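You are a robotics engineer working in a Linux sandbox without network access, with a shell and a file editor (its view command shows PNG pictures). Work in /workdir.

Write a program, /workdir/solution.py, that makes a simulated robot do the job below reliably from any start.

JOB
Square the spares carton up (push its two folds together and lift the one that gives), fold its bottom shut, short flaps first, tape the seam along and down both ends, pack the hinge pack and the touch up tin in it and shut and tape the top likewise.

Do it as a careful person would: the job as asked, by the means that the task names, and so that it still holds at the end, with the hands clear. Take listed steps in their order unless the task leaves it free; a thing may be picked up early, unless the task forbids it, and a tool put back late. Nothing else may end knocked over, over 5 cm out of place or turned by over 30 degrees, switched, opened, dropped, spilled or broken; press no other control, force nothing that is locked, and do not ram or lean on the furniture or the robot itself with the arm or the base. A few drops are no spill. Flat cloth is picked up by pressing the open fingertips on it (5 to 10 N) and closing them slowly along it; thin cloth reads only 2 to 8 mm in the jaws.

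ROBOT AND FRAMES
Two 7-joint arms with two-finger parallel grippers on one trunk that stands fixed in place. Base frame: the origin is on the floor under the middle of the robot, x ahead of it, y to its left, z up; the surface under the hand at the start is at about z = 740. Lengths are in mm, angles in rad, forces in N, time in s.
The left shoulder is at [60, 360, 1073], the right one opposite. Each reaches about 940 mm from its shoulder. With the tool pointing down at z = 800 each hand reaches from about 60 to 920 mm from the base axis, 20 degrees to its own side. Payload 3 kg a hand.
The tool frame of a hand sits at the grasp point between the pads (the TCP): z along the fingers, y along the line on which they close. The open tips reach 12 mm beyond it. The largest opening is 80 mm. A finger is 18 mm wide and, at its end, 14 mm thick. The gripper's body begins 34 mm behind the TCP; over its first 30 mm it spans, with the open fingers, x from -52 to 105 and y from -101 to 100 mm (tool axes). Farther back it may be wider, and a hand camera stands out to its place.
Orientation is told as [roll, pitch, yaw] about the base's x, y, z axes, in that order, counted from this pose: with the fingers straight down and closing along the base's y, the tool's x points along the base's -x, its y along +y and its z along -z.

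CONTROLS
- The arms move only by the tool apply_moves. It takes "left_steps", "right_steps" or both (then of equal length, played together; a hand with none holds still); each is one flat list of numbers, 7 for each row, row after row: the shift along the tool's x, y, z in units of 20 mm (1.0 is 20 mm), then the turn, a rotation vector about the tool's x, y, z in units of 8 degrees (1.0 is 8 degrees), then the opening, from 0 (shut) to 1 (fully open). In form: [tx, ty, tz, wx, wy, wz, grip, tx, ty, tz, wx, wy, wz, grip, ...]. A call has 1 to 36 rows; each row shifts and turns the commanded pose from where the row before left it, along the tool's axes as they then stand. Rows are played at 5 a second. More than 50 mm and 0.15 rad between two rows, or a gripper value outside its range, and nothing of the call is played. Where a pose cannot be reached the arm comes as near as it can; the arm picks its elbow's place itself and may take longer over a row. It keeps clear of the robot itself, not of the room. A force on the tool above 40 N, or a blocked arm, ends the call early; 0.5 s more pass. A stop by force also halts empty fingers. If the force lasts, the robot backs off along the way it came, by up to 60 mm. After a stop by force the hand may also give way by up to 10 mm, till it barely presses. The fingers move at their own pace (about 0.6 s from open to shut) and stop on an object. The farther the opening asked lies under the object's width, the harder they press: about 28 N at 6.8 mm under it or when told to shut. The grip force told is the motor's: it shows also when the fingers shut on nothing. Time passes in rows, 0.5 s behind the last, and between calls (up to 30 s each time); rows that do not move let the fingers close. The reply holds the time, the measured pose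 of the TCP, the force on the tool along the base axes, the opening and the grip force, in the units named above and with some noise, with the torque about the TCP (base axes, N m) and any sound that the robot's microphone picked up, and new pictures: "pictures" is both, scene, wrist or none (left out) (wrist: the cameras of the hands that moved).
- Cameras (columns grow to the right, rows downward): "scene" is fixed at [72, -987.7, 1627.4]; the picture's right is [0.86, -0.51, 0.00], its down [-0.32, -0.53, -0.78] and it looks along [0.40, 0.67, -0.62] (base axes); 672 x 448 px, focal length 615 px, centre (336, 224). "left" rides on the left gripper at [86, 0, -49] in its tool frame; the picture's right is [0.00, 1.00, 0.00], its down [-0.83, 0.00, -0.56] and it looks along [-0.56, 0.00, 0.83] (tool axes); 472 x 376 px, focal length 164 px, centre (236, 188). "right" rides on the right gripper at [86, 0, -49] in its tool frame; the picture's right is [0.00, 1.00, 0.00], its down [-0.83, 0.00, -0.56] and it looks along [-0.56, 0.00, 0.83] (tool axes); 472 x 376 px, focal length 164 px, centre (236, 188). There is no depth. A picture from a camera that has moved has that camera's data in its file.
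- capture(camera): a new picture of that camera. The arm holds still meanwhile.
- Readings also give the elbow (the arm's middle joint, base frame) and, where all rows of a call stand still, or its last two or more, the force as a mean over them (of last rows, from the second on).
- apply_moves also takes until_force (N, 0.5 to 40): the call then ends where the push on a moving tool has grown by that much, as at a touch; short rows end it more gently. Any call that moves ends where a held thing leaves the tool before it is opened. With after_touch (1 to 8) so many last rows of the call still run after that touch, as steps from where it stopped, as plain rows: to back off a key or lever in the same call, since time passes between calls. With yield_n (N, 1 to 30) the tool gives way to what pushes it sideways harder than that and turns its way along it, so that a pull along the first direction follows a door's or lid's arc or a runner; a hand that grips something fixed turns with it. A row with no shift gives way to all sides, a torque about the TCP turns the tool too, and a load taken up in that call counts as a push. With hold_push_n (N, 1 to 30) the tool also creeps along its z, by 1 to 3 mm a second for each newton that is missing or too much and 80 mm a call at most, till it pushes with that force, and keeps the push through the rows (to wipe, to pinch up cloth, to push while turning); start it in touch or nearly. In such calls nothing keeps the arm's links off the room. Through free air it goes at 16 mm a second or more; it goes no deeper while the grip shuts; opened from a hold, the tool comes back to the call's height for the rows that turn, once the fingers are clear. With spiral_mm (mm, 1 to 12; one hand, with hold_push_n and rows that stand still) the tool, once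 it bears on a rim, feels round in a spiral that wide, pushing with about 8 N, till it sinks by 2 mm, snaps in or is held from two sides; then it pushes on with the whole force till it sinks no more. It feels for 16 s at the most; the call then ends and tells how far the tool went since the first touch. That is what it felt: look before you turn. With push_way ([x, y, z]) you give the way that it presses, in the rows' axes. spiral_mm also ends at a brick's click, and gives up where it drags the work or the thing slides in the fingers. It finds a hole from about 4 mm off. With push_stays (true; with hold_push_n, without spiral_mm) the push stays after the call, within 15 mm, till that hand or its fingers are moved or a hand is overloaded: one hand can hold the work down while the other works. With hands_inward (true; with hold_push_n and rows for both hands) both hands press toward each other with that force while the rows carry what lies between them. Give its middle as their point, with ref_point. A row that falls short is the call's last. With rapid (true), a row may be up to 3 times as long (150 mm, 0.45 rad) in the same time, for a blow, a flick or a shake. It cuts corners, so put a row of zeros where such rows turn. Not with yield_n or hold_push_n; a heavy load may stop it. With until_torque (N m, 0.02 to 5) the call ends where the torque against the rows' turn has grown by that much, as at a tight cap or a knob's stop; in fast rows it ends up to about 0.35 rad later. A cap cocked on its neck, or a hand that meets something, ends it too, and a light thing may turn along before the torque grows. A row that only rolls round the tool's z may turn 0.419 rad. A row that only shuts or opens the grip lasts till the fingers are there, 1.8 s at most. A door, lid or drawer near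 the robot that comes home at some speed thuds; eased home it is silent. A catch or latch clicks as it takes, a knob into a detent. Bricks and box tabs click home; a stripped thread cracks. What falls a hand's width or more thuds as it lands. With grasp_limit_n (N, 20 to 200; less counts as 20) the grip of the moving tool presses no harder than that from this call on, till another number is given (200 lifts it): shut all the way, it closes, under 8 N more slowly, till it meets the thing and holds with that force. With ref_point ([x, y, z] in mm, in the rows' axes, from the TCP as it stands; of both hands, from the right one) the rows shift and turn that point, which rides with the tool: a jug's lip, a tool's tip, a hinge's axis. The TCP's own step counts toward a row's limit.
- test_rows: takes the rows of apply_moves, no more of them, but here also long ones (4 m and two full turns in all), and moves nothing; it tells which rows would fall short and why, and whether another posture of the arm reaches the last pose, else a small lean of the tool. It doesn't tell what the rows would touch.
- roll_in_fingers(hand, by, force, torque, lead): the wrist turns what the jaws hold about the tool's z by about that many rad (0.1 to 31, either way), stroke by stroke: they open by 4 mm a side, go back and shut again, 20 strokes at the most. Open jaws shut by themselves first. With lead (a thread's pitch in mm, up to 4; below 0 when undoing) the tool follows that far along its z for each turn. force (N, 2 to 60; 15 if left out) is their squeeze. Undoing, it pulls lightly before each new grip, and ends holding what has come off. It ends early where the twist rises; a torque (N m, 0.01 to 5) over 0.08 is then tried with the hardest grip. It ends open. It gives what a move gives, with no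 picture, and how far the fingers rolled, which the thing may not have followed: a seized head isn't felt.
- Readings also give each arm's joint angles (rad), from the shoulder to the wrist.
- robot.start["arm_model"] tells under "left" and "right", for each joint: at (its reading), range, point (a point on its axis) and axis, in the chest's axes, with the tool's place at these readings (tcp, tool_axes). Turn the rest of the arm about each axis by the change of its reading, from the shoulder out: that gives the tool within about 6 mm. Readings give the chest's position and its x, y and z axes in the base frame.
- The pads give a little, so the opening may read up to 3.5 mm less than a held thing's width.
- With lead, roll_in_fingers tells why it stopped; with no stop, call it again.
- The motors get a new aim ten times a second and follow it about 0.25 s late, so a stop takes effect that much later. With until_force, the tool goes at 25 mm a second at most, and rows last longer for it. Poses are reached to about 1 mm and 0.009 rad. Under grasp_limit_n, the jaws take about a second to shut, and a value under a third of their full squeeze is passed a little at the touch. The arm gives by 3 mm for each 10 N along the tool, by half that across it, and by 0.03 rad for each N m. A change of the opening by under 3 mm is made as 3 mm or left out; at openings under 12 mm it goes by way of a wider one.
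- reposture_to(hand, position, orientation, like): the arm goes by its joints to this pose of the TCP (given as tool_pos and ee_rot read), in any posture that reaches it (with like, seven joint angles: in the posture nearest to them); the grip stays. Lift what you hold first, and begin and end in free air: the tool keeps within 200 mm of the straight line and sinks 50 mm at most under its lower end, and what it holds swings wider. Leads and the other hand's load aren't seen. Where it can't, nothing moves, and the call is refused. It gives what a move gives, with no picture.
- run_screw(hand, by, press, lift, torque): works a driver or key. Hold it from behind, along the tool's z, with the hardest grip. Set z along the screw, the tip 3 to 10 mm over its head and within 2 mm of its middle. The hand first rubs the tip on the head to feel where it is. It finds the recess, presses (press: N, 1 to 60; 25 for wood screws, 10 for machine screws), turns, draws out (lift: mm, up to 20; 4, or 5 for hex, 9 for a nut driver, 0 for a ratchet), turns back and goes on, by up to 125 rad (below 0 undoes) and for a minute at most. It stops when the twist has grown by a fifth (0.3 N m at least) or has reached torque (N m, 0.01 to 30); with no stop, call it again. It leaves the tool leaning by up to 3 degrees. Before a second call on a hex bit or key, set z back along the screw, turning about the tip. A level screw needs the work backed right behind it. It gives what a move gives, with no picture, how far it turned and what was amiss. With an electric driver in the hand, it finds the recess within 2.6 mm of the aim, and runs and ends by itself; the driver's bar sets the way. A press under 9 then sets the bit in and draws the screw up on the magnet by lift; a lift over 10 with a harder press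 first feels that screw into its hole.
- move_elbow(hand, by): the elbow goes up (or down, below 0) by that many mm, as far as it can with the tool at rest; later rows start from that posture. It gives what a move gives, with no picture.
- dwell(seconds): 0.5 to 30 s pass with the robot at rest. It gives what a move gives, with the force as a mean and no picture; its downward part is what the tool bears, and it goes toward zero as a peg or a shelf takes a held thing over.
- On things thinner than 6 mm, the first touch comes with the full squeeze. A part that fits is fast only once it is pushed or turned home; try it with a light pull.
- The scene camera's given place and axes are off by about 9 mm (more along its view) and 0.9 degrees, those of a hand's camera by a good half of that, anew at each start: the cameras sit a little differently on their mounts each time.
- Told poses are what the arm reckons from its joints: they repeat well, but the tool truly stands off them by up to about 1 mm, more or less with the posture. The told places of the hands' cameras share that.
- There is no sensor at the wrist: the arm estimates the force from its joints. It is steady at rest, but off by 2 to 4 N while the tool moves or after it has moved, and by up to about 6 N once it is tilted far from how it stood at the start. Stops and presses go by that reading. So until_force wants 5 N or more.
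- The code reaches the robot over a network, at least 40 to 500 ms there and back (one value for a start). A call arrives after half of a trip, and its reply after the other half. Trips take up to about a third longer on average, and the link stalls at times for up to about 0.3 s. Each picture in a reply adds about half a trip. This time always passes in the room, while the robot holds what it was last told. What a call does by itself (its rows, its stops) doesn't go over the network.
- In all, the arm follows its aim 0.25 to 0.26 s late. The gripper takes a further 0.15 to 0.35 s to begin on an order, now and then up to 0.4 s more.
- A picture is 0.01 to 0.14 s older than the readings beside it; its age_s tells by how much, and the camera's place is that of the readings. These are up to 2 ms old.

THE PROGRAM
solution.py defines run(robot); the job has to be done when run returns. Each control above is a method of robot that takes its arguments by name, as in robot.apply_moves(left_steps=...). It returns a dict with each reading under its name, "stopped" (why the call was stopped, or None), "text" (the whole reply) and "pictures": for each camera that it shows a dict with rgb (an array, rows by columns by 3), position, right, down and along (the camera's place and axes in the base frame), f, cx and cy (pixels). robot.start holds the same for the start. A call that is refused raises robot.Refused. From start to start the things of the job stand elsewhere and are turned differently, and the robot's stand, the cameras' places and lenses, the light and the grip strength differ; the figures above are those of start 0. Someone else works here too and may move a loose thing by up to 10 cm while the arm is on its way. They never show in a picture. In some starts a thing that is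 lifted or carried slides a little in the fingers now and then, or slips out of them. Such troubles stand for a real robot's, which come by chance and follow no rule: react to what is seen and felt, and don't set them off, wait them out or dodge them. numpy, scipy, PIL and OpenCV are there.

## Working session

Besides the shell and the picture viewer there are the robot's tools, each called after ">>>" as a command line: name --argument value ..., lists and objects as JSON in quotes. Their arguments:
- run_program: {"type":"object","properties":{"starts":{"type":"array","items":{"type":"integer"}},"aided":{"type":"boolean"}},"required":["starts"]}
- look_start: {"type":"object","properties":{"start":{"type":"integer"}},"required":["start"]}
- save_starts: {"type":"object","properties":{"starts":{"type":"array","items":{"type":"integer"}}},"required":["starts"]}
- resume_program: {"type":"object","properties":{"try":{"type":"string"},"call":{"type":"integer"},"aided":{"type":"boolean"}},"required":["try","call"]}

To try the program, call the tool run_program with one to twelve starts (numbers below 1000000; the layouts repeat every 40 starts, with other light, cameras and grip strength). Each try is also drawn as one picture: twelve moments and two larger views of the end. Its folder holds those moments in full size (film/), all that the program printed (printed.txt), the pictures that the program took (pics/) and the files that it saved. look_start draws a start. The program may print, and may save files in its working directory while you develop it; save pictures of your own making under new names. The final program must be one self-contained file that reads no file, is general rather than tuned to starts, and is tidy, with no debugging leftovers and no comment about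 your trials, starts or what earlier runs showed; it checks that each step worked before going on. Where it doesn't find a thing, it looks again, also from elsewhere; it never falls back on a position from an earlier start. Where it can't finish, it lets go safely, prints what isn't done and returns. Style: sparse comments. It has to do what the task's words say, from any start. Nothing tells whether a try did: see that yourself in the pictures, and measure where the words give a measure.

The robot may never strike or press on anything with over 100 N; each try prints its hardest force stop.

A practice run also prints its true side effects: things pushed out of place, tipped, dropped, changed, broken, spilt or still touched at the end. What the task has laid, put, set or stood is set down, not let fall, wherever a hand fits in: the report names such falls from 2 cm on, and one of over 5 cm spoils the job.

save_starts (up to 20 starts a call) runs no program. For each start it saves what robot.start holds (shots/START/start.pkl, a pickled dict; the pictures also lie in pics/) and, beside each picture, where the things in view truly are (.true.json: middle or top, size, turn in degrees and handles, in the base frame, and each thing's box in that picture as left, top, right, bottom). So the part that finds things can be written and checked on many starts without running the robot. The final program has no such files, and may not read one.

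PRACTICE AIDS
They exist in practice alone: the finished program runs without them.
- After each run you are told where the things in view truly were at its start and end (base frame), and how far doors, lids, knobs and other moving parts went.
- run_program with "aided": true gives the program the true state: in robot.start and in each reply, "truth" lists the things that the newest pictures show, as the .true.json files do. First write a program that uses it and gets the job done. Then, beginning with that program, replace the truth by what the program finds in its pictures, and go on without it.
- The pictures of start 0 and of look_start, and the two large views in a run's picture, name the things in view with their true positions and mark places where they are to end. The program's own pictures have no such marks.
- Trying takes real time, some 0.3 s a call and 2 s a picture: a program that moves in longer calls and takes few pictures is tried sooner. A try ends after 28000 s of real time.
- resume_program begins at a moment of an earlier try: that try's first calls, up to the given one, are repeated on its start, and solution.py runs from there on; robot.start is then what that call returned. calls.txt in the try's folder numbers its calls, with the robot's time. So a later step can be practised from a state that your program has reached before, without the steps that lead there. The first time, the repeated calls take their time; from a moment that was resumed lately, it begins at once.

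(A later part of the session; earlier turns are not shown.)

View /workdir/v/finals.png

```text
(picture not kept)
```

View /workdir/v/finals2.png

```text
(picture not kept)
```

```bash
cd /workdir && cmp solution.py keep/v068.py
```

```text
(no output)
```

>>> run_program --starts '[184,185,186,187,188,189,190,191,192,193,194,195]'

```text
start 184: the program ran to its end; ended at 693 s after 300 calls; force stops 0; side effects: none; picture: runs/070_start184/film.png
truly, at the start (base frame, mm): spares carton middle [704.0, -98.0, 742.0], turned -108.0 degrees; hinge pack middle [588.0, 167.0, 760.0], turned -112.0 degrees; spares carton inside top [664.0, -85.0, 813.0], turned -108.0 degrees; touch up tin middle [776.0, 142.0, 769.0], turned 51.0 degrees; spares carton back wall middle [662.0, -231.0, 751.0], turned to 178.0 degrees (shut 90.0, open 0.0); spares carton back bottom flap middle [582.0, -206.0, 751.0], turned to 0.0 degrees (shut 90.0, open 0.0); blue tape gun middle [659.0, -496.0, 769.0], turned 10.0 degrees; spares carton back top flap middle [742.0, -257.0, 751.0], turned to 0.0 degrees (shut 90.0, open 0.0); circuit breaker middle [635.0, 375.0, 778.0], turned -90.0 degrees; circuit breaker middle [635.0, 425.0, 778.0], turned -90.0 degrees; thumb screw middle [535.0, 460.0, 758.0], turned -90.0 degrees; circuit breaker middle [765.0, 390.0, 778.0], turned -90.0 degrees; fault current switch middle [635.0, 490.0, 778.0], turned -90.0 degrees; circuit breaker middle [765.0, 440.0, 778.0], turned -90.0 degrees; spares carton front bottom flap middle [624.0, -72.0, 742.0], turned to 0.0 degrees (shut 90.0, open 0.0); spares carton front top flap middle [784.0, -123.0, 742.0], turned to 0.0 degrees (shut 90.0, open 0.0)
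truly, at the end (base frame, mm): spares carton middle [594.0, 44.0, 790.0], turned 1.0 degrees; spares carton back top flap middle [596.0, -64.0, 838.0], turned to 90.3 degrees (shut 90.0, open 0.0); spares carton front top flap middle [594.0, 9.0, 838.0], turned to 90.3 degrees (shut 90.0, open 0.0); spares carton left top flap middle [529.0, -28.0, 834.0], turned to 89.9 degrees (shut 90.0, open 0.0); spares carton right top flap middle [661.0, -27.0, 834.0], turned to 89.9 degrees (shut 90.0, open 0.0); spares carton back wall middle [596.0, -99.0, 790.0], turned to 90.2 degrees (shut 90.0, open 0.0); spares carton right wall middle [697.0, -26.0, 790.0], turned to 89.8 degrees (shut 90.0, open 0.0); circuit breaker middle [635.0, 375.0, 778.0], turned -90.0 degrees; circuit breaker middle [635.0, 425.0, 778.0], turned -90.0 degrees; circuit breaker middle [765.0, 390.0, 778.0], turned -90.0 degrees; blue tape gun middle [660.0, -496.0, 769.0], turned 10.0 degrees; spares carton leaflet middle [989.0, -190.0, 873.0], turned -90.0 degrees; thumb screw middle [535.0, 460.0, 758.0], turned -90.0 degrees
truly, parts that move: spares carton back wall turns from 90 (shut) to 0 (open) degrees: 178 at the start, 78.9 to 178 on the way, 90.2 at the end; spares carton back bottom flap turns from 90 (shut) to 0 (open) degrees: 0 at the start, -0.2 to 90.3 on the way, 90 at the end; spares carton back top flap turns from 90 (shut) to 0 (open) degrees: 0 at the start, -66.2 to 90.3 on the way, 90.3 at the end; spares carton front bottom flap turns from 90 (shut) to 0 (open) degrees: 0 at the start, 0 to 90.3 on the way, 90 at the end; spares carton front top flap turns from 90 (shut) to 0 (open) degrees: 0 at the start, -67.4 to 90.3 on the way, 90.3 at the end; spares carton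 left bottom flap turns from 90 (shut) to 0 (open) degrees: 0 at the start, 0 to 93.7 on the way, 89.7 at the end; spares carton left wall turns from 90 (shut) to 0 (open) degrees: 2 at the start, 2 to 101.1 on the way, 89.8 at the end; spares carton left top flap turns from 90 (shut) to 0 (open) degrees: 0 at the start, -0.9 to 93.5 on the way, 89.9 at the end
The carton is packed, and shut and taped at both ends.

start 185: the program ran to its end; ended at 859 s after 309 calls; force stops 0; side effects: none; picture: runs/070_start185/film.png
truly, at the start (base frame, mm): spares carton middle [684.0, -104.0, 742.0], turned -95.0 degrees; hinge pack middle [599.0, 108.0, 760.0], turned 94.0 degrees; spares carton inside top [642.0, -101.0, 813.0], turned -95.0 degrees; touch up tin middle [711.0, 73.0, 769.0], turned -53.0 degrees; circuit breaker middle [635.0, 325.0, 778.0], turned -90.0 degrees; spares carton back bottom flap middle [589.0, -237.0, 751.0], turned to 0.0 degrees (shut 90.0, open 0.0); spares carton right bottom flap middle [590.0, -267.0, 744.0], turned to -0.0 degrees (shut 90.0, open 0.0); circuit breaker middle [635.0, 375.0, 778.0], turned -90.0 degrees; spares carton back wall middle [672.0, -243.0, 751.0], turned to 178.0 degrees (shut 90.0, open 0.0); spares carton right wall middle [670.0, -274.0, 744.0], turned to 2.0 degrees (shut 90.0, open 0.0); thumb screw middle [535.0, 410.0, 758.0], turned -90.0 degrees; spares carton front bottom flap middle [600.0, -97.0, 742.0], turned to 0.0 degrees (shut 90.0, open 0.0); circuit breaker middle [765.0, 340.0, 778.0], turned -90.0 degrees; spares carton left bottom flap middle [607.0, -67.0, 748.0], turned to 0.0 degrees (shut 90.0, open 0.0); fault current switch middle [635.0, 440.0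, 778.0], turned -90.0 degrees; spares carton back top flap middle [756.0, -250.0, 751.0], turned to 0.0 degrees (shut 90.0, open 0.0)
truly, at the end (base frame, mm): spares carton middle [593.0, 45.0, 790.0], turned 1.0 degrees; spares carton back top flap middle [595.0, -63.0, 838.0], turned to 90.1 degrees (shut 90.0, open 0.0); spares carton front top flap middle [594.0, 9.0, 838.0], turned to 90.3 degrees (shut 90.0, open 0.0); spares carton left top flap middle [528.0, -27.0, 834.0], turned to 89.9 degrees (shut 90.0, open 0.0); spares carton right top flap middle [661.0, -26.0, 834.0], turned to 89.9 degrees (shut 90.0, open 0.0); spares carton back wall middle [595.0, -99.0, 790.0], turned to 90.3 degrees (shut 90.0, open 0.0); spares carton left wall middle [493.0, -28.0, 790.0], turned to 89.7 degrees (shut 90.0, open 0.0); circuit breaker middle [635.0, 325.0, 778.0], turned -90.0 degrees; circuit breaker middle [635.0, 375.0, 778.0], turned -90.0 degrees; spares carton leaflet middle [928.0, -213.0, 873.0], turned -98.0 degrees; circuit breaker middle [765.0, 340.0, 778.0], turned -90.0 degrees; thumb screw middle [535.0, 410.0, 758.0], turned -90.0 degrees; circuit breaker middle [765.0, 390.0, 778.0], turned -90.0 degrees; fault current switch middle [635.0, 440.0, 778.0], turned -90.0 degrees
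truly, parts that move: spares carton back bottom flap turns from 90 (shut) to 0 (open) degrees: 0 at the start, -0.1 to 90.3 on the way, 90 at the end; spares carton right bottom flap turns from 90 (shut) to 0 (open) degrees: -0 at the start, -0 to 93.4 on the way, 89.7 at the end; spares carton back wall turns from 90 (shut) to 0 (open) degrees: 178 at the start, 76 to 178 on the way, 90.3 at the end; spares carton right wall turns from 90 (shut) to 0 (open) degrees: 2 at the start, 2 to 104 on the way, 89.7 at the end; spares carton front bottom flap turns from 90 (shut) to 0 (open) degrees: 0 at the start, 0 to 90.3 on the way, 90 at the end; spares carton left bottom flap turns from 90 (shut) to 0 (open) degrees: 0 at the start, 0 to 93.4 on the way, 89.7 at the end; spares carton back top flap turns from 90 (shut) to 0 (open) degrees: 0 at the start, -65.2 to 90.2 on the way, 90.1 at the end; spares carton left wall turns from 90 (shut) to 0 (open) degrees: 2 at the start, 2 to 104 on the way, 89.7 at the end
Could not put in: something is in the way of the touch up tin.
The carton is packed, and shut and taped at both ends.

start 186: the program ran to its end; ended at 715 s after 309 calls; force stops 0; side effects: none; picture: runs/070_start186/film.png
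truly, at the start (base frame, mm): spares carton middle [606.0, -94.0, 742.0], turned -100.0 degrees; hinge pack middle [536.0, 194.0, 760.0], turned -163.0 degrees; spares carton inside top [565.0, -87.0, 813.0], turned -100.0 degrees; touch up tin middle [807.0, 166.0, 769.0], turned 114.0 degrees; spares carton back wall middle [583.0, -232.0, 751.0], turned to 178.0 degrees (shut 90.0, open 0.0); spares carton back bottom flap middle [500.0, -218.0, 751.0], turned to 0.0 degrees (shut 90.0, open 0.0); spares carton back top flap middle [666.0, -246.0, 751.0], turned to 0.0 degrees (shut 90.0, open 0.0); circuit breaker middle [635.0, 425.0, 778.0], turned -90.0 degrees; blue tape gun middle [684.0, -447.0, 769.0], turned 10.0 degrees; circuit breaker middle [635.0, 475.0, 778.0], turned -90.0 degrees; spares carton front bottom flap middle [523.0, -80.0, 742.0], turned to 0.0 degrees (shut 90.0, open 0.0); spares carton left bottom flap middle [532.0, -51.0, 748.0], turned to 0.0 degrees (shut 90.0, open 0.0); spares carton left wall middle [611.0, -65.0, 748.0], turned to 2.0 degrees (shut 90.0, open 0.0); thumb screw middle [535.0, 510.0, 758.0], turned -90.0 degrees; spares carton front top flap middle [689.0, -108.0, 742.0], turned to 0.0 degrees (shut 90.0, open 0.0); spares carton left top flap middle [690.0, -78.0, 748.0], turned to 0.0 degrees (shut 90.0, open 0.0)
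truly, at the end (base frame, mm): spares carton middle [595.0, 49.0, 790.0], turned 0.0 degrees; spares carton back top flap middle [596.0, -60.0, 838.0], turned to 90.3 degrees (shut 90.0, open 0.0); spares carton front top flap middle [595.0, 13.0, 838.0], turned to 90.3 degrees (shut 90.0, open 0.0); spares carton left top flap middle [529.0, -23.0, 834.0], turned to 90.0 degrees (shut 90.0, open 0.0); spares carton right top flap middle [662.0, -23.0, 834.0], turned to 90.0 degrees (shut 90.0, open 0.0); spares carton back wall middle [595.0, -95.0, 790.0], turned to 90.2 degrees (shut 90.0, open 0.0); blue tape gun middle [682.0, -448.0, 769.0], turned 9.0 degrees; circuit breaker middle [635.0, 425.0, 778.0], turned -90.0 degrees; spares carton leaflet middle [1002.0, -153.0, 873.0], turned -91.0 degrees
truly, parts that move: spares carton back wall turns from 90 (shut) to 0 (open) degrees: 178 at the start, 78.1 to 178 on the way, 90.2 at the end; spares carton back bottom flap turns from 90 (shut) to 0 (open) degrees: 0 at the start, -0.4 to 90.3 on the way, 90 at the end; spares carton back top flap turns from 90 (shut) to 0 (open) degrees: 0 at the start, -66.6 to 90.3 on the way, 90.3 at the end; spares carton front bottom flap turns from 90 (shut) to 0 (open) degrees: 0 at the start, 0 to 90.3 on the way, 90 at the end; spares carton left bottom flap turns from 90 (shut) to 0 (open) degrees: 0 at the start, 0 to 93.6 on the way, 89.7 at the end; spares carton left wall turns from 90 (shut) to 0 (open) degrees: 2 at the start, 2 to 101.9 on the way, 89.8 at the end; spares carton front top flap turns from 90 (shut) to 0 (open) degrees: 0 at the start, -67.2 to 90.3 on the way, 90.3 at the end; spares carton left top flap turns from 90 (shut) to 0 (open) degrees: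 0 at the start, -0.5 to 92.9 on the way, 90 at the end
Could not set aside: something is in the way of the touch up tin.
The carton is packed, and shut and taped at both ends.

start 187: the program ran to its end; ended at 361 s after 111 calls; force stops 0; side effects: none; picture: runs/070_start187/film.png
truly, at the start (base frame, mm): spares carton middle [581.0, 22.0, 742.0], turned -82.0 degrees; hinge pack middle [709.0, 174.0, 760.0], turned -28.0 degrees; spares carton inside top [540.0, 16.0, 813.0], turned -82.0 degrees; touch up tin middle [813.0, 167.0, 769.0], turned 137.0 degrees; spares carton back wall middle [601.0, -116.0, 751.0], turned to 178.0 degrees (shut 90.0, open 0.0); spares carton back bottom flap middle [518.0, -128.0, 751.0], turned to 0.0 degrees (shut 90.0, open 0.0); spares carton back top flap middle [684.0, -105.0, 751.0], turned to 0.0 degrees (shut 90.0, open 0.0); spares carton front bottom flap middle [498.0, 11.0, 742.0], turned to 0.0 degrees (shut 90.0, open 0.0); spares carton left wall middle [577.0, 52.0, 748.0], turned to 2.0 degrees (shut 90.0, open 0.0); spares carton front top flap middle [664.0, 34.0, 742.0], turned to 0.0 degrees (shut 90.0, open 0.0); spares carton left bottom flap middle [498.0, 41.0, 748.0], turned to 0.0 degrees (shut 90.0, open 0.0); spares carton left top flap middle [656.0, 63.0, 748.0], turned to 0.0 degrees (shut 90.0, open 0.0); circuit breaker middle [685.0, 475.0, 778.0], turned -90.0 degrees; thumb screw middle [585.0, 560.0, 758.0], turned -90.0 degrees; blue tape gun middle [694.0, -421.0, 769.0], turned 7.0 degrees; circuit breaker middle [685.0, 525.0, 778.0], turned -90.0 degrees
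truly, at the end (base frame, mm): spares carton middle [583.0, -94.0, 859.0], turned 4.0 degrees; hinge pack middle [719.0, 290.0, 760.0], turned 0.0 degrees; spares carton inside top [578.0, -22.0, 901.0], turned 4.0 degrees; touch up tin middle [815.0, 240.0, 769.0], turned 72.0 degrees; circuit breaker middle [685.0, 475.0, 778.0], turned -90.0 degrees; circuit breaker middle [685.0, 525.0, 778.0], turned -90.0 degrees; spares carton front bottom flap middle [581.0, -67.0, 930.0], turned to 50.3 degrees (shut 90.0, open 0.0); circuit breaker middle [815.0, 490.0, 778.0], turned -90.0 degrees; thumb screw middle [585.0, 560.0, 758.0], turned -90.0 degrees; fault current switch middle [685.0, 590.0, 778.0], turned -90.0 degrees; circuit breaker middle [815.0, 540.0, 778.0], turned -90.0 degrees; spares carton back bottom flap middle [575.0, 22.0, 930.0], turned to 50.3 degrees (shut 90.0, open 0.0); circuit breaker middle [815.0, 590.0, 778.0], turned -90.0 degrees; spares carton back wall middle [573.0, 49.0, 859.0], turned to 90.3 degrees (shut 90.0, open 0.0); spares carton right bottom flap middle [644.0, -17.0, 905.0], turned to 86.9 degrees (shut 90.0, open 0.0); blue tape gun middle [845.0, -125.0, 809.0], turned 163.0 degrees
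truly, parts that move: spares carton back wall turns from 90 (shut) to 0 (open) degrees: 178 at the start, 75.9 to 178 on the way, 90.3 at the end; spares carton back bottom flap turns from 90 (shut) to 0 (open) degrees: 0 at the start, 0 to 90.3 on the way, 50.3 at the end; spares carton back top flap turns from 90 (shut) to 0 (open) degrees: 0 at the start, -2.1 to 0.3 on the way, -0.8 at the end; spares carton front bottom flap turns from 90 (shut) to 0 (open) degrees: 0 at the start, 0 to 90.3 on the way, 50.3 at the end; spares carton left wall turns from 90 (shut) to 0 (open) degrees: 2 at the start, 2 to 104.1 on the way, 89.7 at the end; spares carton front top flap turns from 90 (shut) to 0 (open) degrees: 0 at the start, 0 to 3.3 on the way, 1.4 at the end; spares carton left bottom flap turns from 90 (shut) to 0 (open) degrees: 0 at the start, 0 to 93.6 on the way, 86.9 at the end; spares carton left top flap turns from 90 (shut) to 0 (open) degrees: 0 at the start, 0 to 0 on the way, 0 at the end
Could not tape: the hand is empty.
Stopped, as the tape gun was not found. Still to do: shut and tape the bottom, pack the hinge pack, pack the touch up tin, shut and tape the top, put the tape gun back.

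start 188: the program ran to its end; ended at 661 s after 288 calls; force stops 0; side effects: none; picture: runs/070_start188/film.png
truly, at the start (base frame, mm): spares carton middle [650.0, 40.0, 742.0], turned -90.0 degrees; hinge pack middle [551.0, 187.0, 760.0], turned -65.0 degrees; spares carton inside top [608.0, 40.0, 813.0], turned -90.0 degrees; touch up tin middle [751.0, 304.0, 769.0], turned 113.0 degrees; circuit breaker middle [635.0, 525.0, 778.0], turned -90.0 degrees; spares carton back bottom flap middle [566.0, -100.0, 751.0], turned to 0.0 degrees (shut 90.0, open 0.0); spares carton right bottom flap middle [570.0, -130.0, 744.0], turned to -0.0 degrees (shut 90.0, open 0.0); circuit breaker middle [635.0, 575.0, 778.0], turned -90.0 degrees; spares carton front bottom flap middle [566.0, 40.0, 742.0], turned to 0.0 degrees (shut 90.0, open 0.0); spares carton left bottom flap middle [570.0, 70.0, 748.0], turned to 0.0 degrees (shut 90.0, open 0.0); circuit breaker middle [765.0, 540.0, 778.0], turned -90.0 degrees; spares carton back wall middle [650.0, -100.0, 751.0], turned to 178.0 degrees (shut 90.0, open 0.0); spares carton left wall middle [650.0, 70.0, 748.0], turned to 2.0 degrees (shut 90.0, open 0.0); thumb screw middle [535.0, 610.0, 758.0], turned -90.0 degrees; spares carton right wall middle [650.0, -130.0, 744.0], turned to 2.0 degrees (shut 90.0, open 0.0); circuit breaker middle [765.0, 590.0, 778.0], turned -90.0 degrees
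truly, at the end (base frame, mm): spares carton middle [594.0, 50.0, 790.0], turned 1.0 degrees; spares carton back top flap middle [596.0, -58.0, 838.0], turned to 90.3 degrees (shut 90.0, open 0.0); spares carton front top flap middle [595.0, 14.0, 838.0], turned to 90.3 degrees (shut 90.0, open 0.0); spares carton left top flap middle [529.0, -23.0, 834.0], turned to 90.0 degrees (shut 90.0, open 0.0); spares carton right top flap middle [661.0, -22.0, 834.0], turned to 90.0 degrees (shut 90.0, open 0.0); spares carton back wall middle [596.0, -94.0, 790.0], turned to 90.2 degrees (shut 90.0, open 0.0); spares carton left wall middle [493.0, -24.0, 790.0], turned to 89.8 degrees (shut 90.0, open 0.0); spares carton right wall middle [697.0, -21.0, 790.0], turned to 89.8 degrees (shut 90.0, open 0.0); blue tape gun middle [665.0, -350.0, 769.0], turned 10.0 degrees; spares carton leaflet middle [989.0, -40.0, 873.0], turned -90.0 degrees
truly, parts that move: spares carton back bottom flap turns from 90 (shut) to 0 (open) degrees: 0 at the start, -0.1 to 90.4 on the way, 90 at the end; spares carton right bottom flap turns from 90 (shut) to 0 (open) degrees: -0 at the start, -0 to 92.8 on the way, 89.7 at the end; spares carton front bottom flap turns from 90 (shut) to 0 (open) degrees: 0 at the start, 0 to 90.4 on the way, 90 at the end; spares carton left bottom flap turns from 90 (shut) to 0 (open) degrees: 0 at the start, 0 to 93.7 on the way, 89.7 at the end; spares carton back wall turns from 90 (shut) to 0 (open) degrees: 178 at the start, 75.4 to 178 on the way, 90.2 at the end; spares carton left wall turns from 90 (shut) to 0 (open) degrees: 2 at the start, 2 to 104.6 on the way, 89.8 at the end; spares carton right wall turns from 90 (shut) to 0 (open) degrees: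 2 at the start, 2 to 104.6 on the way, 89.8 at the end; spares carton right top flap turns from 90 (shut) to 0 (open) degrees: -0 at the start, -0 to 93.1 on the way, 90 at the end
The carton is packed, and shut and taped at both ends.

start 189: the program ran to its end; ended at 786 s after 298 calls; force stops 0; side effects: none; picture: runs/070_start189/film.png
truly, at the start (base frame, mm): hinge pack middle [658.0, 96.0, 760.0], turned 132.0 degrees; spares carton inside top [658.0, -60.0, 813.0], turned -90.0 degrees; touch up tin middle [598.0, 198.0, 769.0], turned 156.0 degrees; spares carton back bottom flap middle [616.0, -200.0, 751.0], turned to 0.0 degrees (shut 90.0, open 0.0); spares carton right bottom flap middle [620.0, -230.0, 744.0], turned to -0.0 degrees (shut 90.0, open 0.0); spares carton back wall middle [700.0, -200.0, 751.0], turned to 178.0 degrees (shut 90.0, open 0.0); spares carton right wall middle [700.0, -230.0, 744.0], turned to 2.0 degrees (shut 90.0, open 0.0); spares carton front bottom flap middle [616.0, -60.0, 742.0], turned to 0.0 degrees (shut 90.0, open 0.0); spares carton left bottom flap middle [620.0, -30.0, 748.0], turned to 0.0 degrees (shut 90.0, open 0.0); circuit breaker middle [685.0, 425.0, 778.0], turned -90.0 degrees; thumb screw middle [585.0, 510.0, 758.0], turned -90.0 degrees; spares carton left wall middle [700.0, -30.0, 748.0], turned to 2.0 degrees (shut 90.0, open 0.0); spares carton back top flap middle [784.0, -200.0, 751.0], turned to 0.0 degrees (shut 90.0, open 0.0); circuit breaker middle [685.0, 475.0, 778.0], turned -90.0 degrees; spares carton right top flap middle [780.0, -230.0, 744.0], turned to -0.0 degrees (shut 90.0, open 0.0); blue tape gun middle [709.0, -446.0, 769.0],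 turned 10.0 degrees
truly, at the end (base frame, mm): spares carton middle [594.0, 41.0, 790.0], turned 0.0 degrees; spares carton back top flap middle [595.0, -67.0, 838.0], turned to 90.3 degrees (shut 90.0, open 0.0); spares carton front top flap middle [594.0, 5.0, 838.0], turned to 90.3 degrees (shut 90.0, open 0.0); spares carton left top flap middle [528.0, -31.0, 834.0], turned to 89.9 degrees (shut 90.0, open 0.0); spares carton right top flap middle [660.0, -31.0, 834.0], turned to 89.9 degrees (shut 90.0, open 0.0); spares carton back wall middle [595.0, -103.0, 790.0], turned to 90.4 degrees (shut 90.0, open 0.0); spares carton left wall middle [492.0, -31.0, 790.0], turned to 89.6 degrees (shut 90.0, open 0.0); spares carton right wall middle [696.0, -31.0, 790.0], turned to 89.6 degrees (shut 90.0, open 0.0); blue tape gun middle [710.0, -452.0, 769.0], turned 10.0 degrees; circuit breaker middle [685.0, 425.0, 778.0], turned -90.0 degrees
truly, parts that move: spares carton back bottom flap turns from 90 (shut) to 0 (open) degrees: 0 at the start, 0 to 90.3 on the way, 90 at the end; spares carton right bottom flap turns from 90 (shut) to 0 (open) degrees: -0 at the start, -0 to 94 on the way, 89.7 at the end; spares carton back wall turns from 90 (shut) to 0 (open) degrees: 178 at the start, 75.3 to 178 on the way, 90.4 at the end; spares carton right wall turns from 90 (shut) to 0 (open) degrees: 2 at the start, 2 to 104.7 on the way, 89.6 at the end; spares carton front bottom flap turns from 90 (shut) to 0 (open) degrees: 0 at the start, 0 to 90.3 on the way, 90 at the end; spares carton left bottom flap turns from 90 (shut) to 0 (open) degrees: 0 at the start, 0 to 93.4 on the way, 89.7 at the end; spares carton left wall turns from 90 (shut) to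 0 (open) degrees: 2 at the start, 2 to 104.7 on the way, 89.6 at the end; spares carton back top flap turns from 90 (shut) to 0 (open) degrees: 0 at the start, -65 to 90.3 on the way, 90.3 at the end
The carton is packed, and shut and taped at both ends.

start 190: the program ran to its end; ended at 712 s after 303 calls; force stops 0; side effects: none; picture: runs/070_start190/film.png
truly, at the start (base frame, mm): spares carton middle [579.0, -121.0, 742.0], turned -72.0 degrees; hinge pack middle [742.0, 22.0, 760.0], turned 31.0 degrees; spares carton inside top [539.0, -134.0, 813.0], turned -72.0 degrees; touch up tin middle [856.0, 69.0, 769.0], turned -145.0 degrees; circuit breaker middle [635.0, 325.0, 778.0], turned -90.0 degrees; circuit breaker middle [635.0, 375.0, 778.0], turned -90.0 degrees; circuit breaker middle [765.0, 340.0, 778.0], turned -90.0 degrees; spares carton back wall middle [623.0, -253.0, 751.0], turned to 178.0 degrees (shut 90.0, open 0.0); circuit breaker middle [765.0, 390.0, 778.0], turned -90.0 degrees; fault current switch middle [635.0, 440.0, 778.0], turned -90.0 degrees; spares carton back bottom flap middle [543.0, -280.0, 751.0], turned to 0.0 degrees (shut 90.0, open 0.0); thumb screw middle [535.0, 410.0, 758.0], turned -90.0 degrees; spares carton back top flap middle [702.0, -227.0, 751.0], turned to 0.0 degrees (shut 90.0, open 0.0); spares carton right bottom flap middle [556.0, -307.0, 744.0], turned to -0.0 degrees (shut 90.0, open 0.0); circuit breaker middle [765.0, 440.0, 778.0], turned -90.0 degrees; spares carton front bottom flap middle [499.0, -147.0, 742.0], turned to 0.0 degrees (shut 90.0, open 0.0)
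truly, at the end (base frame, mm): spares carton middle [594.0, 43.0, 790.0], turned 1.0 degrees; spares carton back top flap middle [595.0, -65.0, 838.0], turned to 90.3 degrees (shut 90.0, open 0.0); spares carton front top flap middle [594.0, 7.0, 838.0], turned to 90.3 degrees (shut 90.0, open 0.0); spares carton left top flap middle [529.0, -30.0, 834.0], turned to 89.9 degrees (shut 90.0, open 0.0); spares carton right top flap middle [661.0, -28.0, 834.0], turned to 89.9 degrees (shut 90.0, open 0.0); spares carton back wall middle [596.0, -101.0, 790.0], turned to 90.2 degrees (shut 90.0, open 0.0); spares carton left wall middle [493.0, -30.0, 790.0], turned to 89.8 degrees (shut 90.0, open 0.0); circuit breaker middle [635.0, 325.0, 778.0], turned -90.0 degrees; circuit breaker middle [635.0, 375.0, 778.0], turned -90.0 degrees; circuit breaker middle [765.0, 340.0, 778.0], turned -90.0 degrees; spares carton leaflet middle [932.0, -206.0, 873.0], turned -90.0 degrees; thumb screw middle [535.0, 410.0, 758.0], turned -90.0 degrees; circuit breaker middle [765.0, 390.0, 778.0], turned -90.0 degrees; fault current switch middle [635.0, 440.0, 778.0], turned -90.0 degrees
truly, parts that move: spares carton back wall turns from 90 (shut) to 0 (open) degrees: 178 at the start, 77.1 to 178 on the way, 90.2 at the end; spares carton back bottom flap turns from 90 (shut) to 0 (open) degrees: 0 at the start, 0 to 90.3 on the way, 90 at the end; spares carton back top flap turns from 90 (shut) to 0 (open) degrees: 0 at the start, -67 to 90.3 on the way, 90.3 at the end; spares carton right bottom flap turns from 90 (shut) to 0 (open) degrees: -0 at the start, -0.1 to 94 on the way, 89.7 at the end; spares carton front bottom flap turns from 90 (shut) to 0 (open) degrees: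 0 at the start, 0 to 90.3 on the way, 90 at the end; spares carton left bottom flap turns from 90 (shut) to 0 (open) degrees: 0 at the start, 0 to 93.6 on the way, 89.7 at the end; spares carton left wall turns from 90 (shut) to 0 (open) degrees: 2 at the start, 2 to 102.9 on the way, 89.8 at the end; spares carton left top flap turns from 90 (shut) to 0 (open) degrees: 0 at the start, -0.8 to 92.9 on the way, 89.9 at the end
The carton is packed, and shut and taped at both ends.

start 191: the program ran to its end; ended at 768 s after 318 calls; force stops 0; side effects: none; picture: runs/070_start191/film.png
truly, at the start (base frame, mm): hinge pack middle [573.0, 92.0, 760.0], turned -104.0 degrees; spares carton inside top [754.0, -125.0, 813.0], turned -178.0 degrees; touch up tin middle [753.0, 6.0, 769.0], turned 104.0 degrees; spares carton back top flap middle [620.0, -256.0, 751.0], turned to 0.0 degrees (shut 90.0, open 0.0); spares carton right top flap middle [589.0, -254.0, 744.0], turned to -0.0 degrees (shut 90.0, open 0.0); spares carton back wall middle [616.0, -173.0, 751.0], turned to 178.0 degrees (shut 90.0, open 0.0); spares carton right wall middle [586.0, -174.0, 744.0], turned to 2.0 degrees (shut 90.0, open 0.0); circuit breaker middle [635.0, 325.0, 778.0], turned -90.0 degrees; circuit breaker middle [635.0, 375.0, 778.0], turned -90.0 degrees; spares carton right bottom flap middle [583.0, -94.0, 744.0], turned to -0.0 degrees (shut 90.0, open 0.0); spares carton back bottom flap middle [613.0, -89.0, 751.0], turned to 0.0 degrees (shut 90.0, open 0.0); spares carton front top flap middle [759.0, -250.0, 742.0], turned to 0.0 degrees (shut 90.0, open 0.0); spares carton left top flap middle [789.0, -245.0, 748.0], turned to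 0.0 degrees (shut 90.0, open 0.0); thumb screw middle [535.0, 410.0, 758.0], turned -90.0 degrees; circuit breaker middle [765.0, 340.0, 778.0], turned -90.0 degrees; spares carton left wall middle [786.0, -165.0, 748.0], turned to 2.0 degrees (shut 90.0, open 0.0)
truly, at the end (base frame, mm): spares carton middle [595.0, 48.0, 790.0], turned 0.0 degrees; spares carton back top flap middle [595.0, -60.0, 838.0], turned to 90.3 degrees (shut 90.0, open 0.0); spares carton front top flap middle [595.0, 12.0, 838.0], turned to 90.3 degrees (shut 90.0, open 0.0); spares carton left top flap middle [529.0, -24.0, 834.0], turned to 89.9 degrees (shut 90.0, open 0.0); spares carton right top flap middle [661.0, -24.0, 834.0], turned to 90.0 degrees (shut 90.0, open 0.0); spares carton back wall middle [595.0, -96.0, 790.0], turned to 90.2 degrees (shut 90.0, open 0.0); spares carton left wall middle [493.0, -24.0, 790.0], turned to 89.8 degrees (shut 90.0, open 0.0); circuit breaker middle [635.0, 325.0, 778.0], turned -90.0 degrees; circuit breaker middle [635.0, 375.0, 778.0], turned -90.0 degrees; circuit breaker middle [765.0, 340.0, 778.0], turned -90.0 degrees; thumb screw middle [535.0, 410.0, 758.0], turned -90.0 degrees; circuit breaker middle [765.0, 390.0, 778.0], turned -90.0 degrees; fault current switch middle [635.0, 440.0, 778.0], turned -90.0 degrees; spares carton leaflet middle [989.0, -240.0, 873.0], turned -90.0 degrees
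truly, parts that move: spares carton back top flap turns from 90 (shut) to 0 (open) degrees: 0 at the start, -66.6 to 90.3 on the way, 90.3 at the end; spares carton right top flap turns from 90 (shut) to 0 (open) degrees: -0 at the start, -0.1 to 93.4 on the way, 90 at the end; spares carton back wall turns from 90 (shut) to 0 (open) degrees: 178 at the start, 78.2 to 178 on the way, 90.2 at the end; spares carton right wall turns from 90 (shut) to 0 (open) degrees: 2 at the start, 2 to 101.8 on the way, 89.8 at the end; spares carton right bottom flap turns from 90 (shut) to 0 (open) degrees: -0 at the start, -0.1 to 93.4 on the way, 89.7 at the end; spares carton back bottom flap turns from 90 (shut) to 0 (open) degrees: 0 at the start, -0.3 to 90.3 on the way, 90 at the end; spares carton front top flap turns from 90 (shut) to 0 (open) degrees: 0 at the start, -67.2 to 90.3 on the way, 90.3 at the end; spares carton left top flap turns from 90 (shut) to 0 (open) degrees: 0 at the start, -1 to 93.8 on the way, 89.9 at the end
Could not put in: the hand is empty.
The carton is packed, and shut and taped at both ends.

start 192: the program ran to its end; ended at 774 s after 297 calls; force stops 0; side effects: none; picture: runs/070_start192/film.png
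truly, at the start (base frame, mm): spares carton middle [593.0, 90.0, 742.0], turned -17.0 degrees; hinge pack middle [629.0, 275.0, 760.0], turned -81.0 degrees; spares carton inside top [581.0, 50.0, 813.0], turned -17.0 degrees; touch up tin middle [544.0, 362.0, 769.0], turned 155.0 degrees; spares carton left bottom flap middle [541.0, 22.0, 748.0], turned to 0.0 degrees (shut 90.0, open 0.0); spares carton front bottom flap middle [569.0, 10.0, 742.0], turned to 0.0 degrees (shut 90.0, open 0.0); spares carton left wall middle [564.0, 99.0, 748.0], turned to 2.0 degrees (shut 90.0, open 0.0); spares carton back bottom flap middle [702.0, -31.0, 751.0], turned to 0.0 degrees (shut 90.0, open 0.0); circuit breaker middle [635.0, 525.0, 778.0], turned -90.0 degrees; thumb screw middle [535.0, 610.0, 758.0], turned -90.0 degrees; spares carton left top flap middle [588.0, 175.0, 748.0], turned to 0.0 degrees (shut 90.0, open 0.0); circuit breaker middle [635.0, 575.0, 778.0], turned -90.0 degrees; spares carton back wall middle [727.0, 49.0, 751.0], turned to 178.0 degrees (shut 90.0, open 0.0); spares carton front top flap middle [618.0, 170.0, 742.0], turned to 0.0 degrees (shut 90.0, open 0.0); fault current switch middle [635.0, 640.0, 778.0], turned -90.0 degrees; spares carton back top flap middle [751.0, 129.0, 751.0], turned to 0.0 degrees (shut 90.0, open 0.0)
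truly, at the end (base frame, mm): spares carton middle [595.0, 47.0, 790.0], turned 0.0 degrees; spares carton back top flap middle [594.0, -61.0, 838.0], turned to 90.3 degrees (shut 90.0, open 0.0); spares carton front top flap middle [595.0, 11.0, 838.0], turned to 90.3 degrees (shut 90.0, open 0.0); spares carton right top flap middle [661.0, -25.0, 834.0], turned to 90.0 degrees (shut 90.0, open 0.0); spares carton left top flap middle [528.0, -24.0, 834.0], turned to 90.0 degrees (shut 90.0, open 0.0); spares carton back wall middle [594.0, -97.0, 790.0], turned to 90.2 degrees (shut 90.0, open 0.0); spares carton right wall middle [696.0, -26.0, 790.0], turned to 89.8 degrees (shut 90.0, open 0.0); spares carton left wall middle [493.0, -24.0, 790.0], turned to 89.8 degrees (shut 90.0, open 0.0); blue tape gun middle [715.0, -357.0, 769.0], turned 0.0 degrees; spares carton leaflet middle [927.0, 0.0, 873.0], turned -102.0 degrees
truly, parts that move: spares carton left bottom flap turns from 90 (shut) to 0 (open) degrees: 0 at the start, 0 to 93.8 on the way, 89.7 at the end; spares carton front bottom flap turns from 90 (shut) to 0 (open) degrees: 0 at the start, 0 to 90.3 on the way, 90 at the end; spares carton left wall turns from 90 (shut) to 0 (open) degrees: 2 at the start, 2 to 101 on the way, 89.8 at the end; spares carton back bottom flap turns from 90 (shut) to 0 (open) degrees: 0 at the start, -0.1 to 90.3 on the way, 90 at the end; spares carton left top flap turns from 90 (shut) to 0 (open) degrees: 0 at the start, -1.1 to 93.8 on the way, 90 at the end; spares carton back wall turns from 90 (shut) to 0 (open) degrees: 178 at the start, 79 to 178 on the way, 90.2 at the end; spares carton front top flap turns from 90 (shut) to 0 (open) degrees: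 0 at the start, -65.6 to 90.3 on the way, 90.3 at the end; spares carton back top flap turns from 90 (shut) to 0 (open) degrees: 0 at the start, -66 to 90.3 on the way, 90.3 at the end
The carton is packed, and shut and taped at both ends.

start 193: the program ran to its end; ended at 711 s after 308 calls; force stops 0; side effects: none; picture: runs/070_start193/film.png
truly, at the start (base frame, mm): hinge pack middle [662.0, 218.0, 760.0], turned 137.0 degrees; spares carton inside top [694.0, -56.0, 813.0], turned -89.0 degrees; touch up tin middle [796.0, 127.0, 769.0], turned 160.0 degrees; spares carton back bottom flap middle [656.0, -197.0, 751.0], turned to 0.0 degrees (shut 90.0, open 0.0); spares carton back wall middle [740.0, -195.0, 751.0], turned to 178.0 degrees (shut 90.0, open 0.0); spares carton front bottom flap middle [653.0, -57.0, 742.0], turned to 0.0 degrees (shut 90.0, open 0.0); spares carton left bottom flap middle [656.0, -27.0, 748.0], turned to 0.0 degrees (shut 90.0, open 0.0); spares carton back top flap middle [823.0, -193.0, 751.0], turned to 0.0 degrees (shut 90.0, open 0.0); spares carton left wall middle [736.0, -25.0, 748.0], turned to 2.0 degrees (shut 90.0, open 0.0); circuit breaker middle [635.0, 375.0, 778.0], turned -90.0 degrees; blue tape gun middle [674.0, -425.0, 769.0], turned 0.0 degrees; spares carton front top flap middle [820.0, -53.0, 742.0], turned to 0.0 degrees (shut 90.0, open 0.0); thumb screw middle [535.0, 460.0, 758.0], turned -90.0 degrees; spares carton left top flap middle [816.0, -23.0, 748.0], turned to 0.0 degrees (shut 90.0, open 0.0); circuit breaker middle [635.0, 425.0, 778.0], turned -90.0 degrees; fault current switch middle [635.0, 490.0, 778.0], turned -90.0 degrees
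truly, at the end (base frame, mm): spares carton middle [594.0, 24.0, 790.0], turned 0.0 degrees; spares carton back top flap middle [595.0, -84.0, 838.0], turned to 90.3 degrees (shut 90.0, open 0.0); spares carton front top flap middle [594.0, -12.0, 838.0], turned to 90.3 degrees (shut 90.0, open 0.0); spares carton left top flap middle [528.0, -48.0, 834.0], turned to 90.0 degrees (shut 90.0, open 0.0); spares carton right top flap middle [661.0, -47.0, 834.0], turned to 90.0 degrees (shut 90.0, open 0.0); spares carton back wall middle [595.0, -120.0, 790.0], turned to 90.2 degrees (shut 90.0, open 0.0); spares carton left wall middle [493.0, -49.0, 790.0], turned to 89.8 degrees (shut 90.0, open 0.0); spares carton right wall middle [696.0, -47.0, 790.0], turned to 89.8 degrees (shut 90.0, open 0.0); blue tape gun middle [677.0, -429.0, 769.0], turned 0.0 degrees; circuit breaker middle [635.0, 375.0, 778.0], turned -90.0 degrees; circuit breaker middle [635.0, 425.0, 778.0], turned -90.0 degrees; circuit breaker middle [765.0, 390.0, 778.0], turned -90.0 degrees; spares carton leaflet middle [996.0, -216.0, 873.0], turned -82.0 degrees
truly, parts that move: spares carton back bottom flap turns from 90 (shut) to 0 (open) degrees: 0 at the start, 0 to 90.3 on the way, 90 at the end; spares carton back wall turns from 90 (shut) to 0 (open) degrees: 178 at the start, 80.5 to 178 on the way, 90.2 at the end; spares carton front bottom flap turns from 90 (shut) to 0 (open) degrees: 0 at the start, 0 to 90.3 on the way, 90 at the end; spares carton left bottom flap turns from 90 (shut) to 0 (open) degrees: 0 at the start, 0 to 93.4 on the way, 89.7 at the end; spares carton back top flap turns from 90 (shut) to 0 (open) degrees: 0 at the start, -66.5 to 90.3 on the way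, 90.3 at the end; spares carton left wall turns from 90 (shut) to 0 (open) degrees: 2 at the start, 2 to 99.5 on the way, 89.8 at the end; spares carton front top flap turns from 90 (shut) to 0 (open) degrees: 0 at the start, -66.7 to 90.3 on the way, 90.3 at the end; spares carton left top flap turns from 90 (shut) to 0 (open) degrees: 0 at the start, -0.6 to 93.1 on the way, 90 at the end
Could not take gun: the hand is empty.
The carton is packed, and shut and taped at both ends.

start 194: the program ran to its end; ended at 722 s after 313 calls; force stops 0; side effects: none; picture: runs/070_start194/film.png
truly, at the start (base frame, mm): hinge pack middle [659.0, 125.0, 760.0], turned 26.0 degrees; spares carton inside top [566.0, -98.0, 813.0], turned -102.0 degrees; touch up tin middle [734.0, -4.0, 769.0], turned -178.0 degrees; spares carton back top flap middle [661.0, -261.0, 751.0], turned to 0.0 degrees (shut 90.0, open 0.0); spares carton back wall middle [579.0, -243.0, 751.0], turned to 178.0 degrees (shut 90.0, open 0.0); spares carton back bottom flap middle [497.0, -226.0, 751.0], turned to 0.0 degrees (shut 90.0, open 0.0); circuit breaker middle [635.0, 325.0, 778.0], turned -90.0 degrees; spares carton front top flap middle [690.0, -124.0, 742.0], turned to 0.0 degrees (shut 90.0, open 0.0); spares carton left bottom flap middle [535.0, -61.0, 748.0], turned to 0.0 degrees (shut 90.0, open 0.0); spares carton left top flap middle [692.0, -94.0, 748.0], turned to 0.0 degrees (shut 90.0, open 0.0); spares carton left wall middle [614.0, -77.0, 748.0], turned to 2.0 degrees (shut 90.0, open 0.0); circuit breaker middle [635.0, 375.0, 778.0], turned -90.0 degrees; spares carton front bottom flap middle [525.0, -89.0, 742.0], turned to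 0.0 degrees (shut 90.0, open 0.0); thumb screw middle [535.0, 410.0, 758.0], turned -90.0 degrees; blue tape gun middle [711.0, -542.0, 769.0], turned 7.0 degrees; circuit breaker middle [765.0, 340.0, 778.0], turned -90.0 degrees
truly, at the end (base frame, mm): spares carton middle [594.0, 42.0, 790.0], turned 0.0 degrees; spares carton back top flap middle [595.0, -66.0, 838.0], turned to 90.2 degrees (shut 90.0, open 0.0); spares carton front top flap middle [594.0, 6.0, 838.0], turned to 90.3 degrees (shut 90.0, open 0.0); spares carton right top flap middle [661.0, -30.0, 834.0], turned to 90.0 degrees (shut 90.0, open 0.0); spares carton left top flap middle [528.0, -30.0, 834.0], turned to 89.9 degrees (shut 90.0, open 0.0); spares carton back wall middle [595.0, -102.0, 790.0], turned to 90.2 degrees (shut 90.0, open 0.0); spares carton left wall middle [493.0, -30.0, 790.0], turned to 89.8 degrees (shut 90.0, open 0.0); circuit breaker middle [635.0, 325.0, 778.0], turned -90.0 degrees; circuit breaker middle [635.0, 375.0, 778.0], turned -90.0 degrees; circuit breaker middle [765.0, 340.0, 778.0], turned -90.0 degrees; thumb screw middle [535.0, 410.0, 758.0], turned -90.0 degrees; circuit breaker middle [765.0, 390.0, 778.0], turned -90.0 degrees; fault current switch middle [635.0, 440.0, 778.0], turned -90.0 degrees; spares carton leaflet middle [992.0, -219.0, 873.0], turned -88.0 degrees
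truly, parts that move: spares carton back top flap turns from 90 (shut) to 0 (open) degrees: 0 at the start, -65.7 to 90.3 on the way, 90.2 at the end; spares carton back wall turns from 90 (shut) to 0 (open) degrees: 178 at the start, 77.2 to 178 on the way, 90.2 at the end; spares carton back bottom flap turns from 90 (shut) to 0 (open) degrees: 0 at the start, 0 to 90.3 on the way, 90 at the end; spares carton front top flap turns from 90 (shut) to 0 (open) degrees: 0 at the start, -67.2 to 90.3 on the way, 90.3 at the end; spares carton left bottom flap turns from 90 (shut) to 0 (open) degrees: 0 at the start, 0 to 93.7 on the way, 89.7 at the end; spares carton left top flap turns from 90 (shut) to 0 (open) degrees: 0 at the start, -0.8 to 93.6 on the way, 89.9 at the end; spares carton left wall turns from 90 (shut) to 0 (open) degrees: 2 at the start, 2 to 102.8 on the way, 89.8 at the end; spares carton front bottom flap turns from 90 (shut) to 0 (open) degrees: 0 at the start, 0 to 90.2 on the way, 90 at the end
Could not set aside: the hand is empty.
The carton is packed, and shut and taped at both ends.

start 195: the program ran to its end; ended at 767 s after 312 calls; force stops 0; side effects: none; picture: runs/070_start195/film.png
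truly, at the start (base frame, mm): spares carton middle [624.0, -100.0, 742.0], turned -63.0 degrees; hinge pack middle [698.0, 112.0, 760.0], turned 53.0 degrees; spares carton inside top [586.0, -119.0, 813.0], turned -63.0 degrees; touch up tin middle [818.0, 56.0, 769.0], turned 137.0 degrees; spares carton back bottom flap middle [614.0, -262.0, 751.0], turned to 0.0 degrees (shut 90.0, open 0.0); spares carton back wall middle [688.0, -224.0, 751.0], turned to 178.0 degrees (shut 90.0, open 0.0); circuit breaker middle [685.0, 375.0, 778.0], turned -90.0 degrees; spares carton front bottom flap middle [549.0, -138.0, 742.0], turned to 0.0 degrees (shut 90.0, open 0.0); spares carton back top flap middle [762.0, -185.0, 751.0], turned to 0.0 degrees (shut 90.0, open 0.0); spares carton left bottom flap middle [539.0, -110.0, 748.0], turned to 0.0 degrees (shut 90.0, open 0.0); blue tape gun middle [701.0, -527.0, 769.0], turned 8.0 degrees; circuit breaker middle [685.0, 425.0, 778.0], turned -90.0 degrees; thumb screw middle [585.0, 460.0, 758.0], turned -90.0 degrees; spares carton left top flap middle [681.0, -36.0, 748.0], turned to 0.0 degrees (shut 90.0, open 0.0); spares carton left wall middle [610.0, -73.0, 748.0], turned to 2.0 degrees (shut 90.0, open 0.0); spares carton front top flap middle [698.0, -61.0, 742.0], turned to 0.0 degrees (shut 90.0, open 0.0)
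truly, at the end (base frame, mm): spares carton middle [596.0, 46.0, 790.0], turned 0.0 degrees; spares carton back top flap middle [597.0, -62.0, 838.0], turned to 90.3 degrees (shut 90.0, open 0.0); spares carton front top flap middle [596.0, 10.0, 838.0], turned to 90.3 degrees (shut 90.0, open 0.0); spares carton left top flap middle [530.0, -26.0, 834.0], turned to 90.0 degrees (shut 90.0, open 0.0); spares carton right top flap middle [663.0, -26.0, 834.0], turned to 90.0 degrees (shut 90.0, open 0.0); spares carton back wall middle [597.0, -98.0, 790.0], turned to 90.2 degrees (shut 90.0, open 0.0); spares carton left wall middle [495.0, -26.0, 790.0], turned to 89.8 degrees (shut 90.0, open 0.0); circuit breaker middle [685.0, 375.0, 778.0], turned -90.0 degrees; circuit breaker middle [685.0, 425.0, 778.0], turned -90.0 degrees; circuit breaker middle [815.0, 390.0, 778.0], turned -90.0 degrees; thumb screw middle [585.0, 460.0, 758.0], turned -90.0 degrees
truly, parts that move: spares carton back bottom flap turns from 90 (shut) to 0 (open) degrees: 0 at the start, 0 to 90.4 on the way, 90 at the end; spares carton back wall turns from 90 (shut) to 0 (open) degrees: 178 at the start, 78.9 to 178 on the way, 90.2 at the end; spares carton front bottom flap turns from 90 (shut) to 0 (open) degrees: 0 at the start, 0 to 90.2 on the way, 90 at the end; spares carton back top flap turns from 90 (shut) to 0 (open) degrees: 0 at the start, -67.3 to 90.3 on the way, 90.3 at the end; spares carton left bottom flap turns from 90 (shut) to 0 (open) degrees: 0 at the start, 0 to 94 on the way, 89.7 at the end; spares carton left top flap turns from 90 (shut) to 0 (open) degrees: 0 at the start, -0.8 to 93.7 on the way, 90 at the end; spares carton left wall turns from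 90 (shut) to 0 (open) degrees: 2 at the start, 2 to 101.1 on the way, 89.8 at the end; spares carton front top flap turns from 90 (shut) to 0 (open) degrees: 0 at the start, -66.6 to 90.3 on the way, 90.3 at the end
Could not set aside: the hand is empty.
The carton is packed, and shut and taped at both ends.
```

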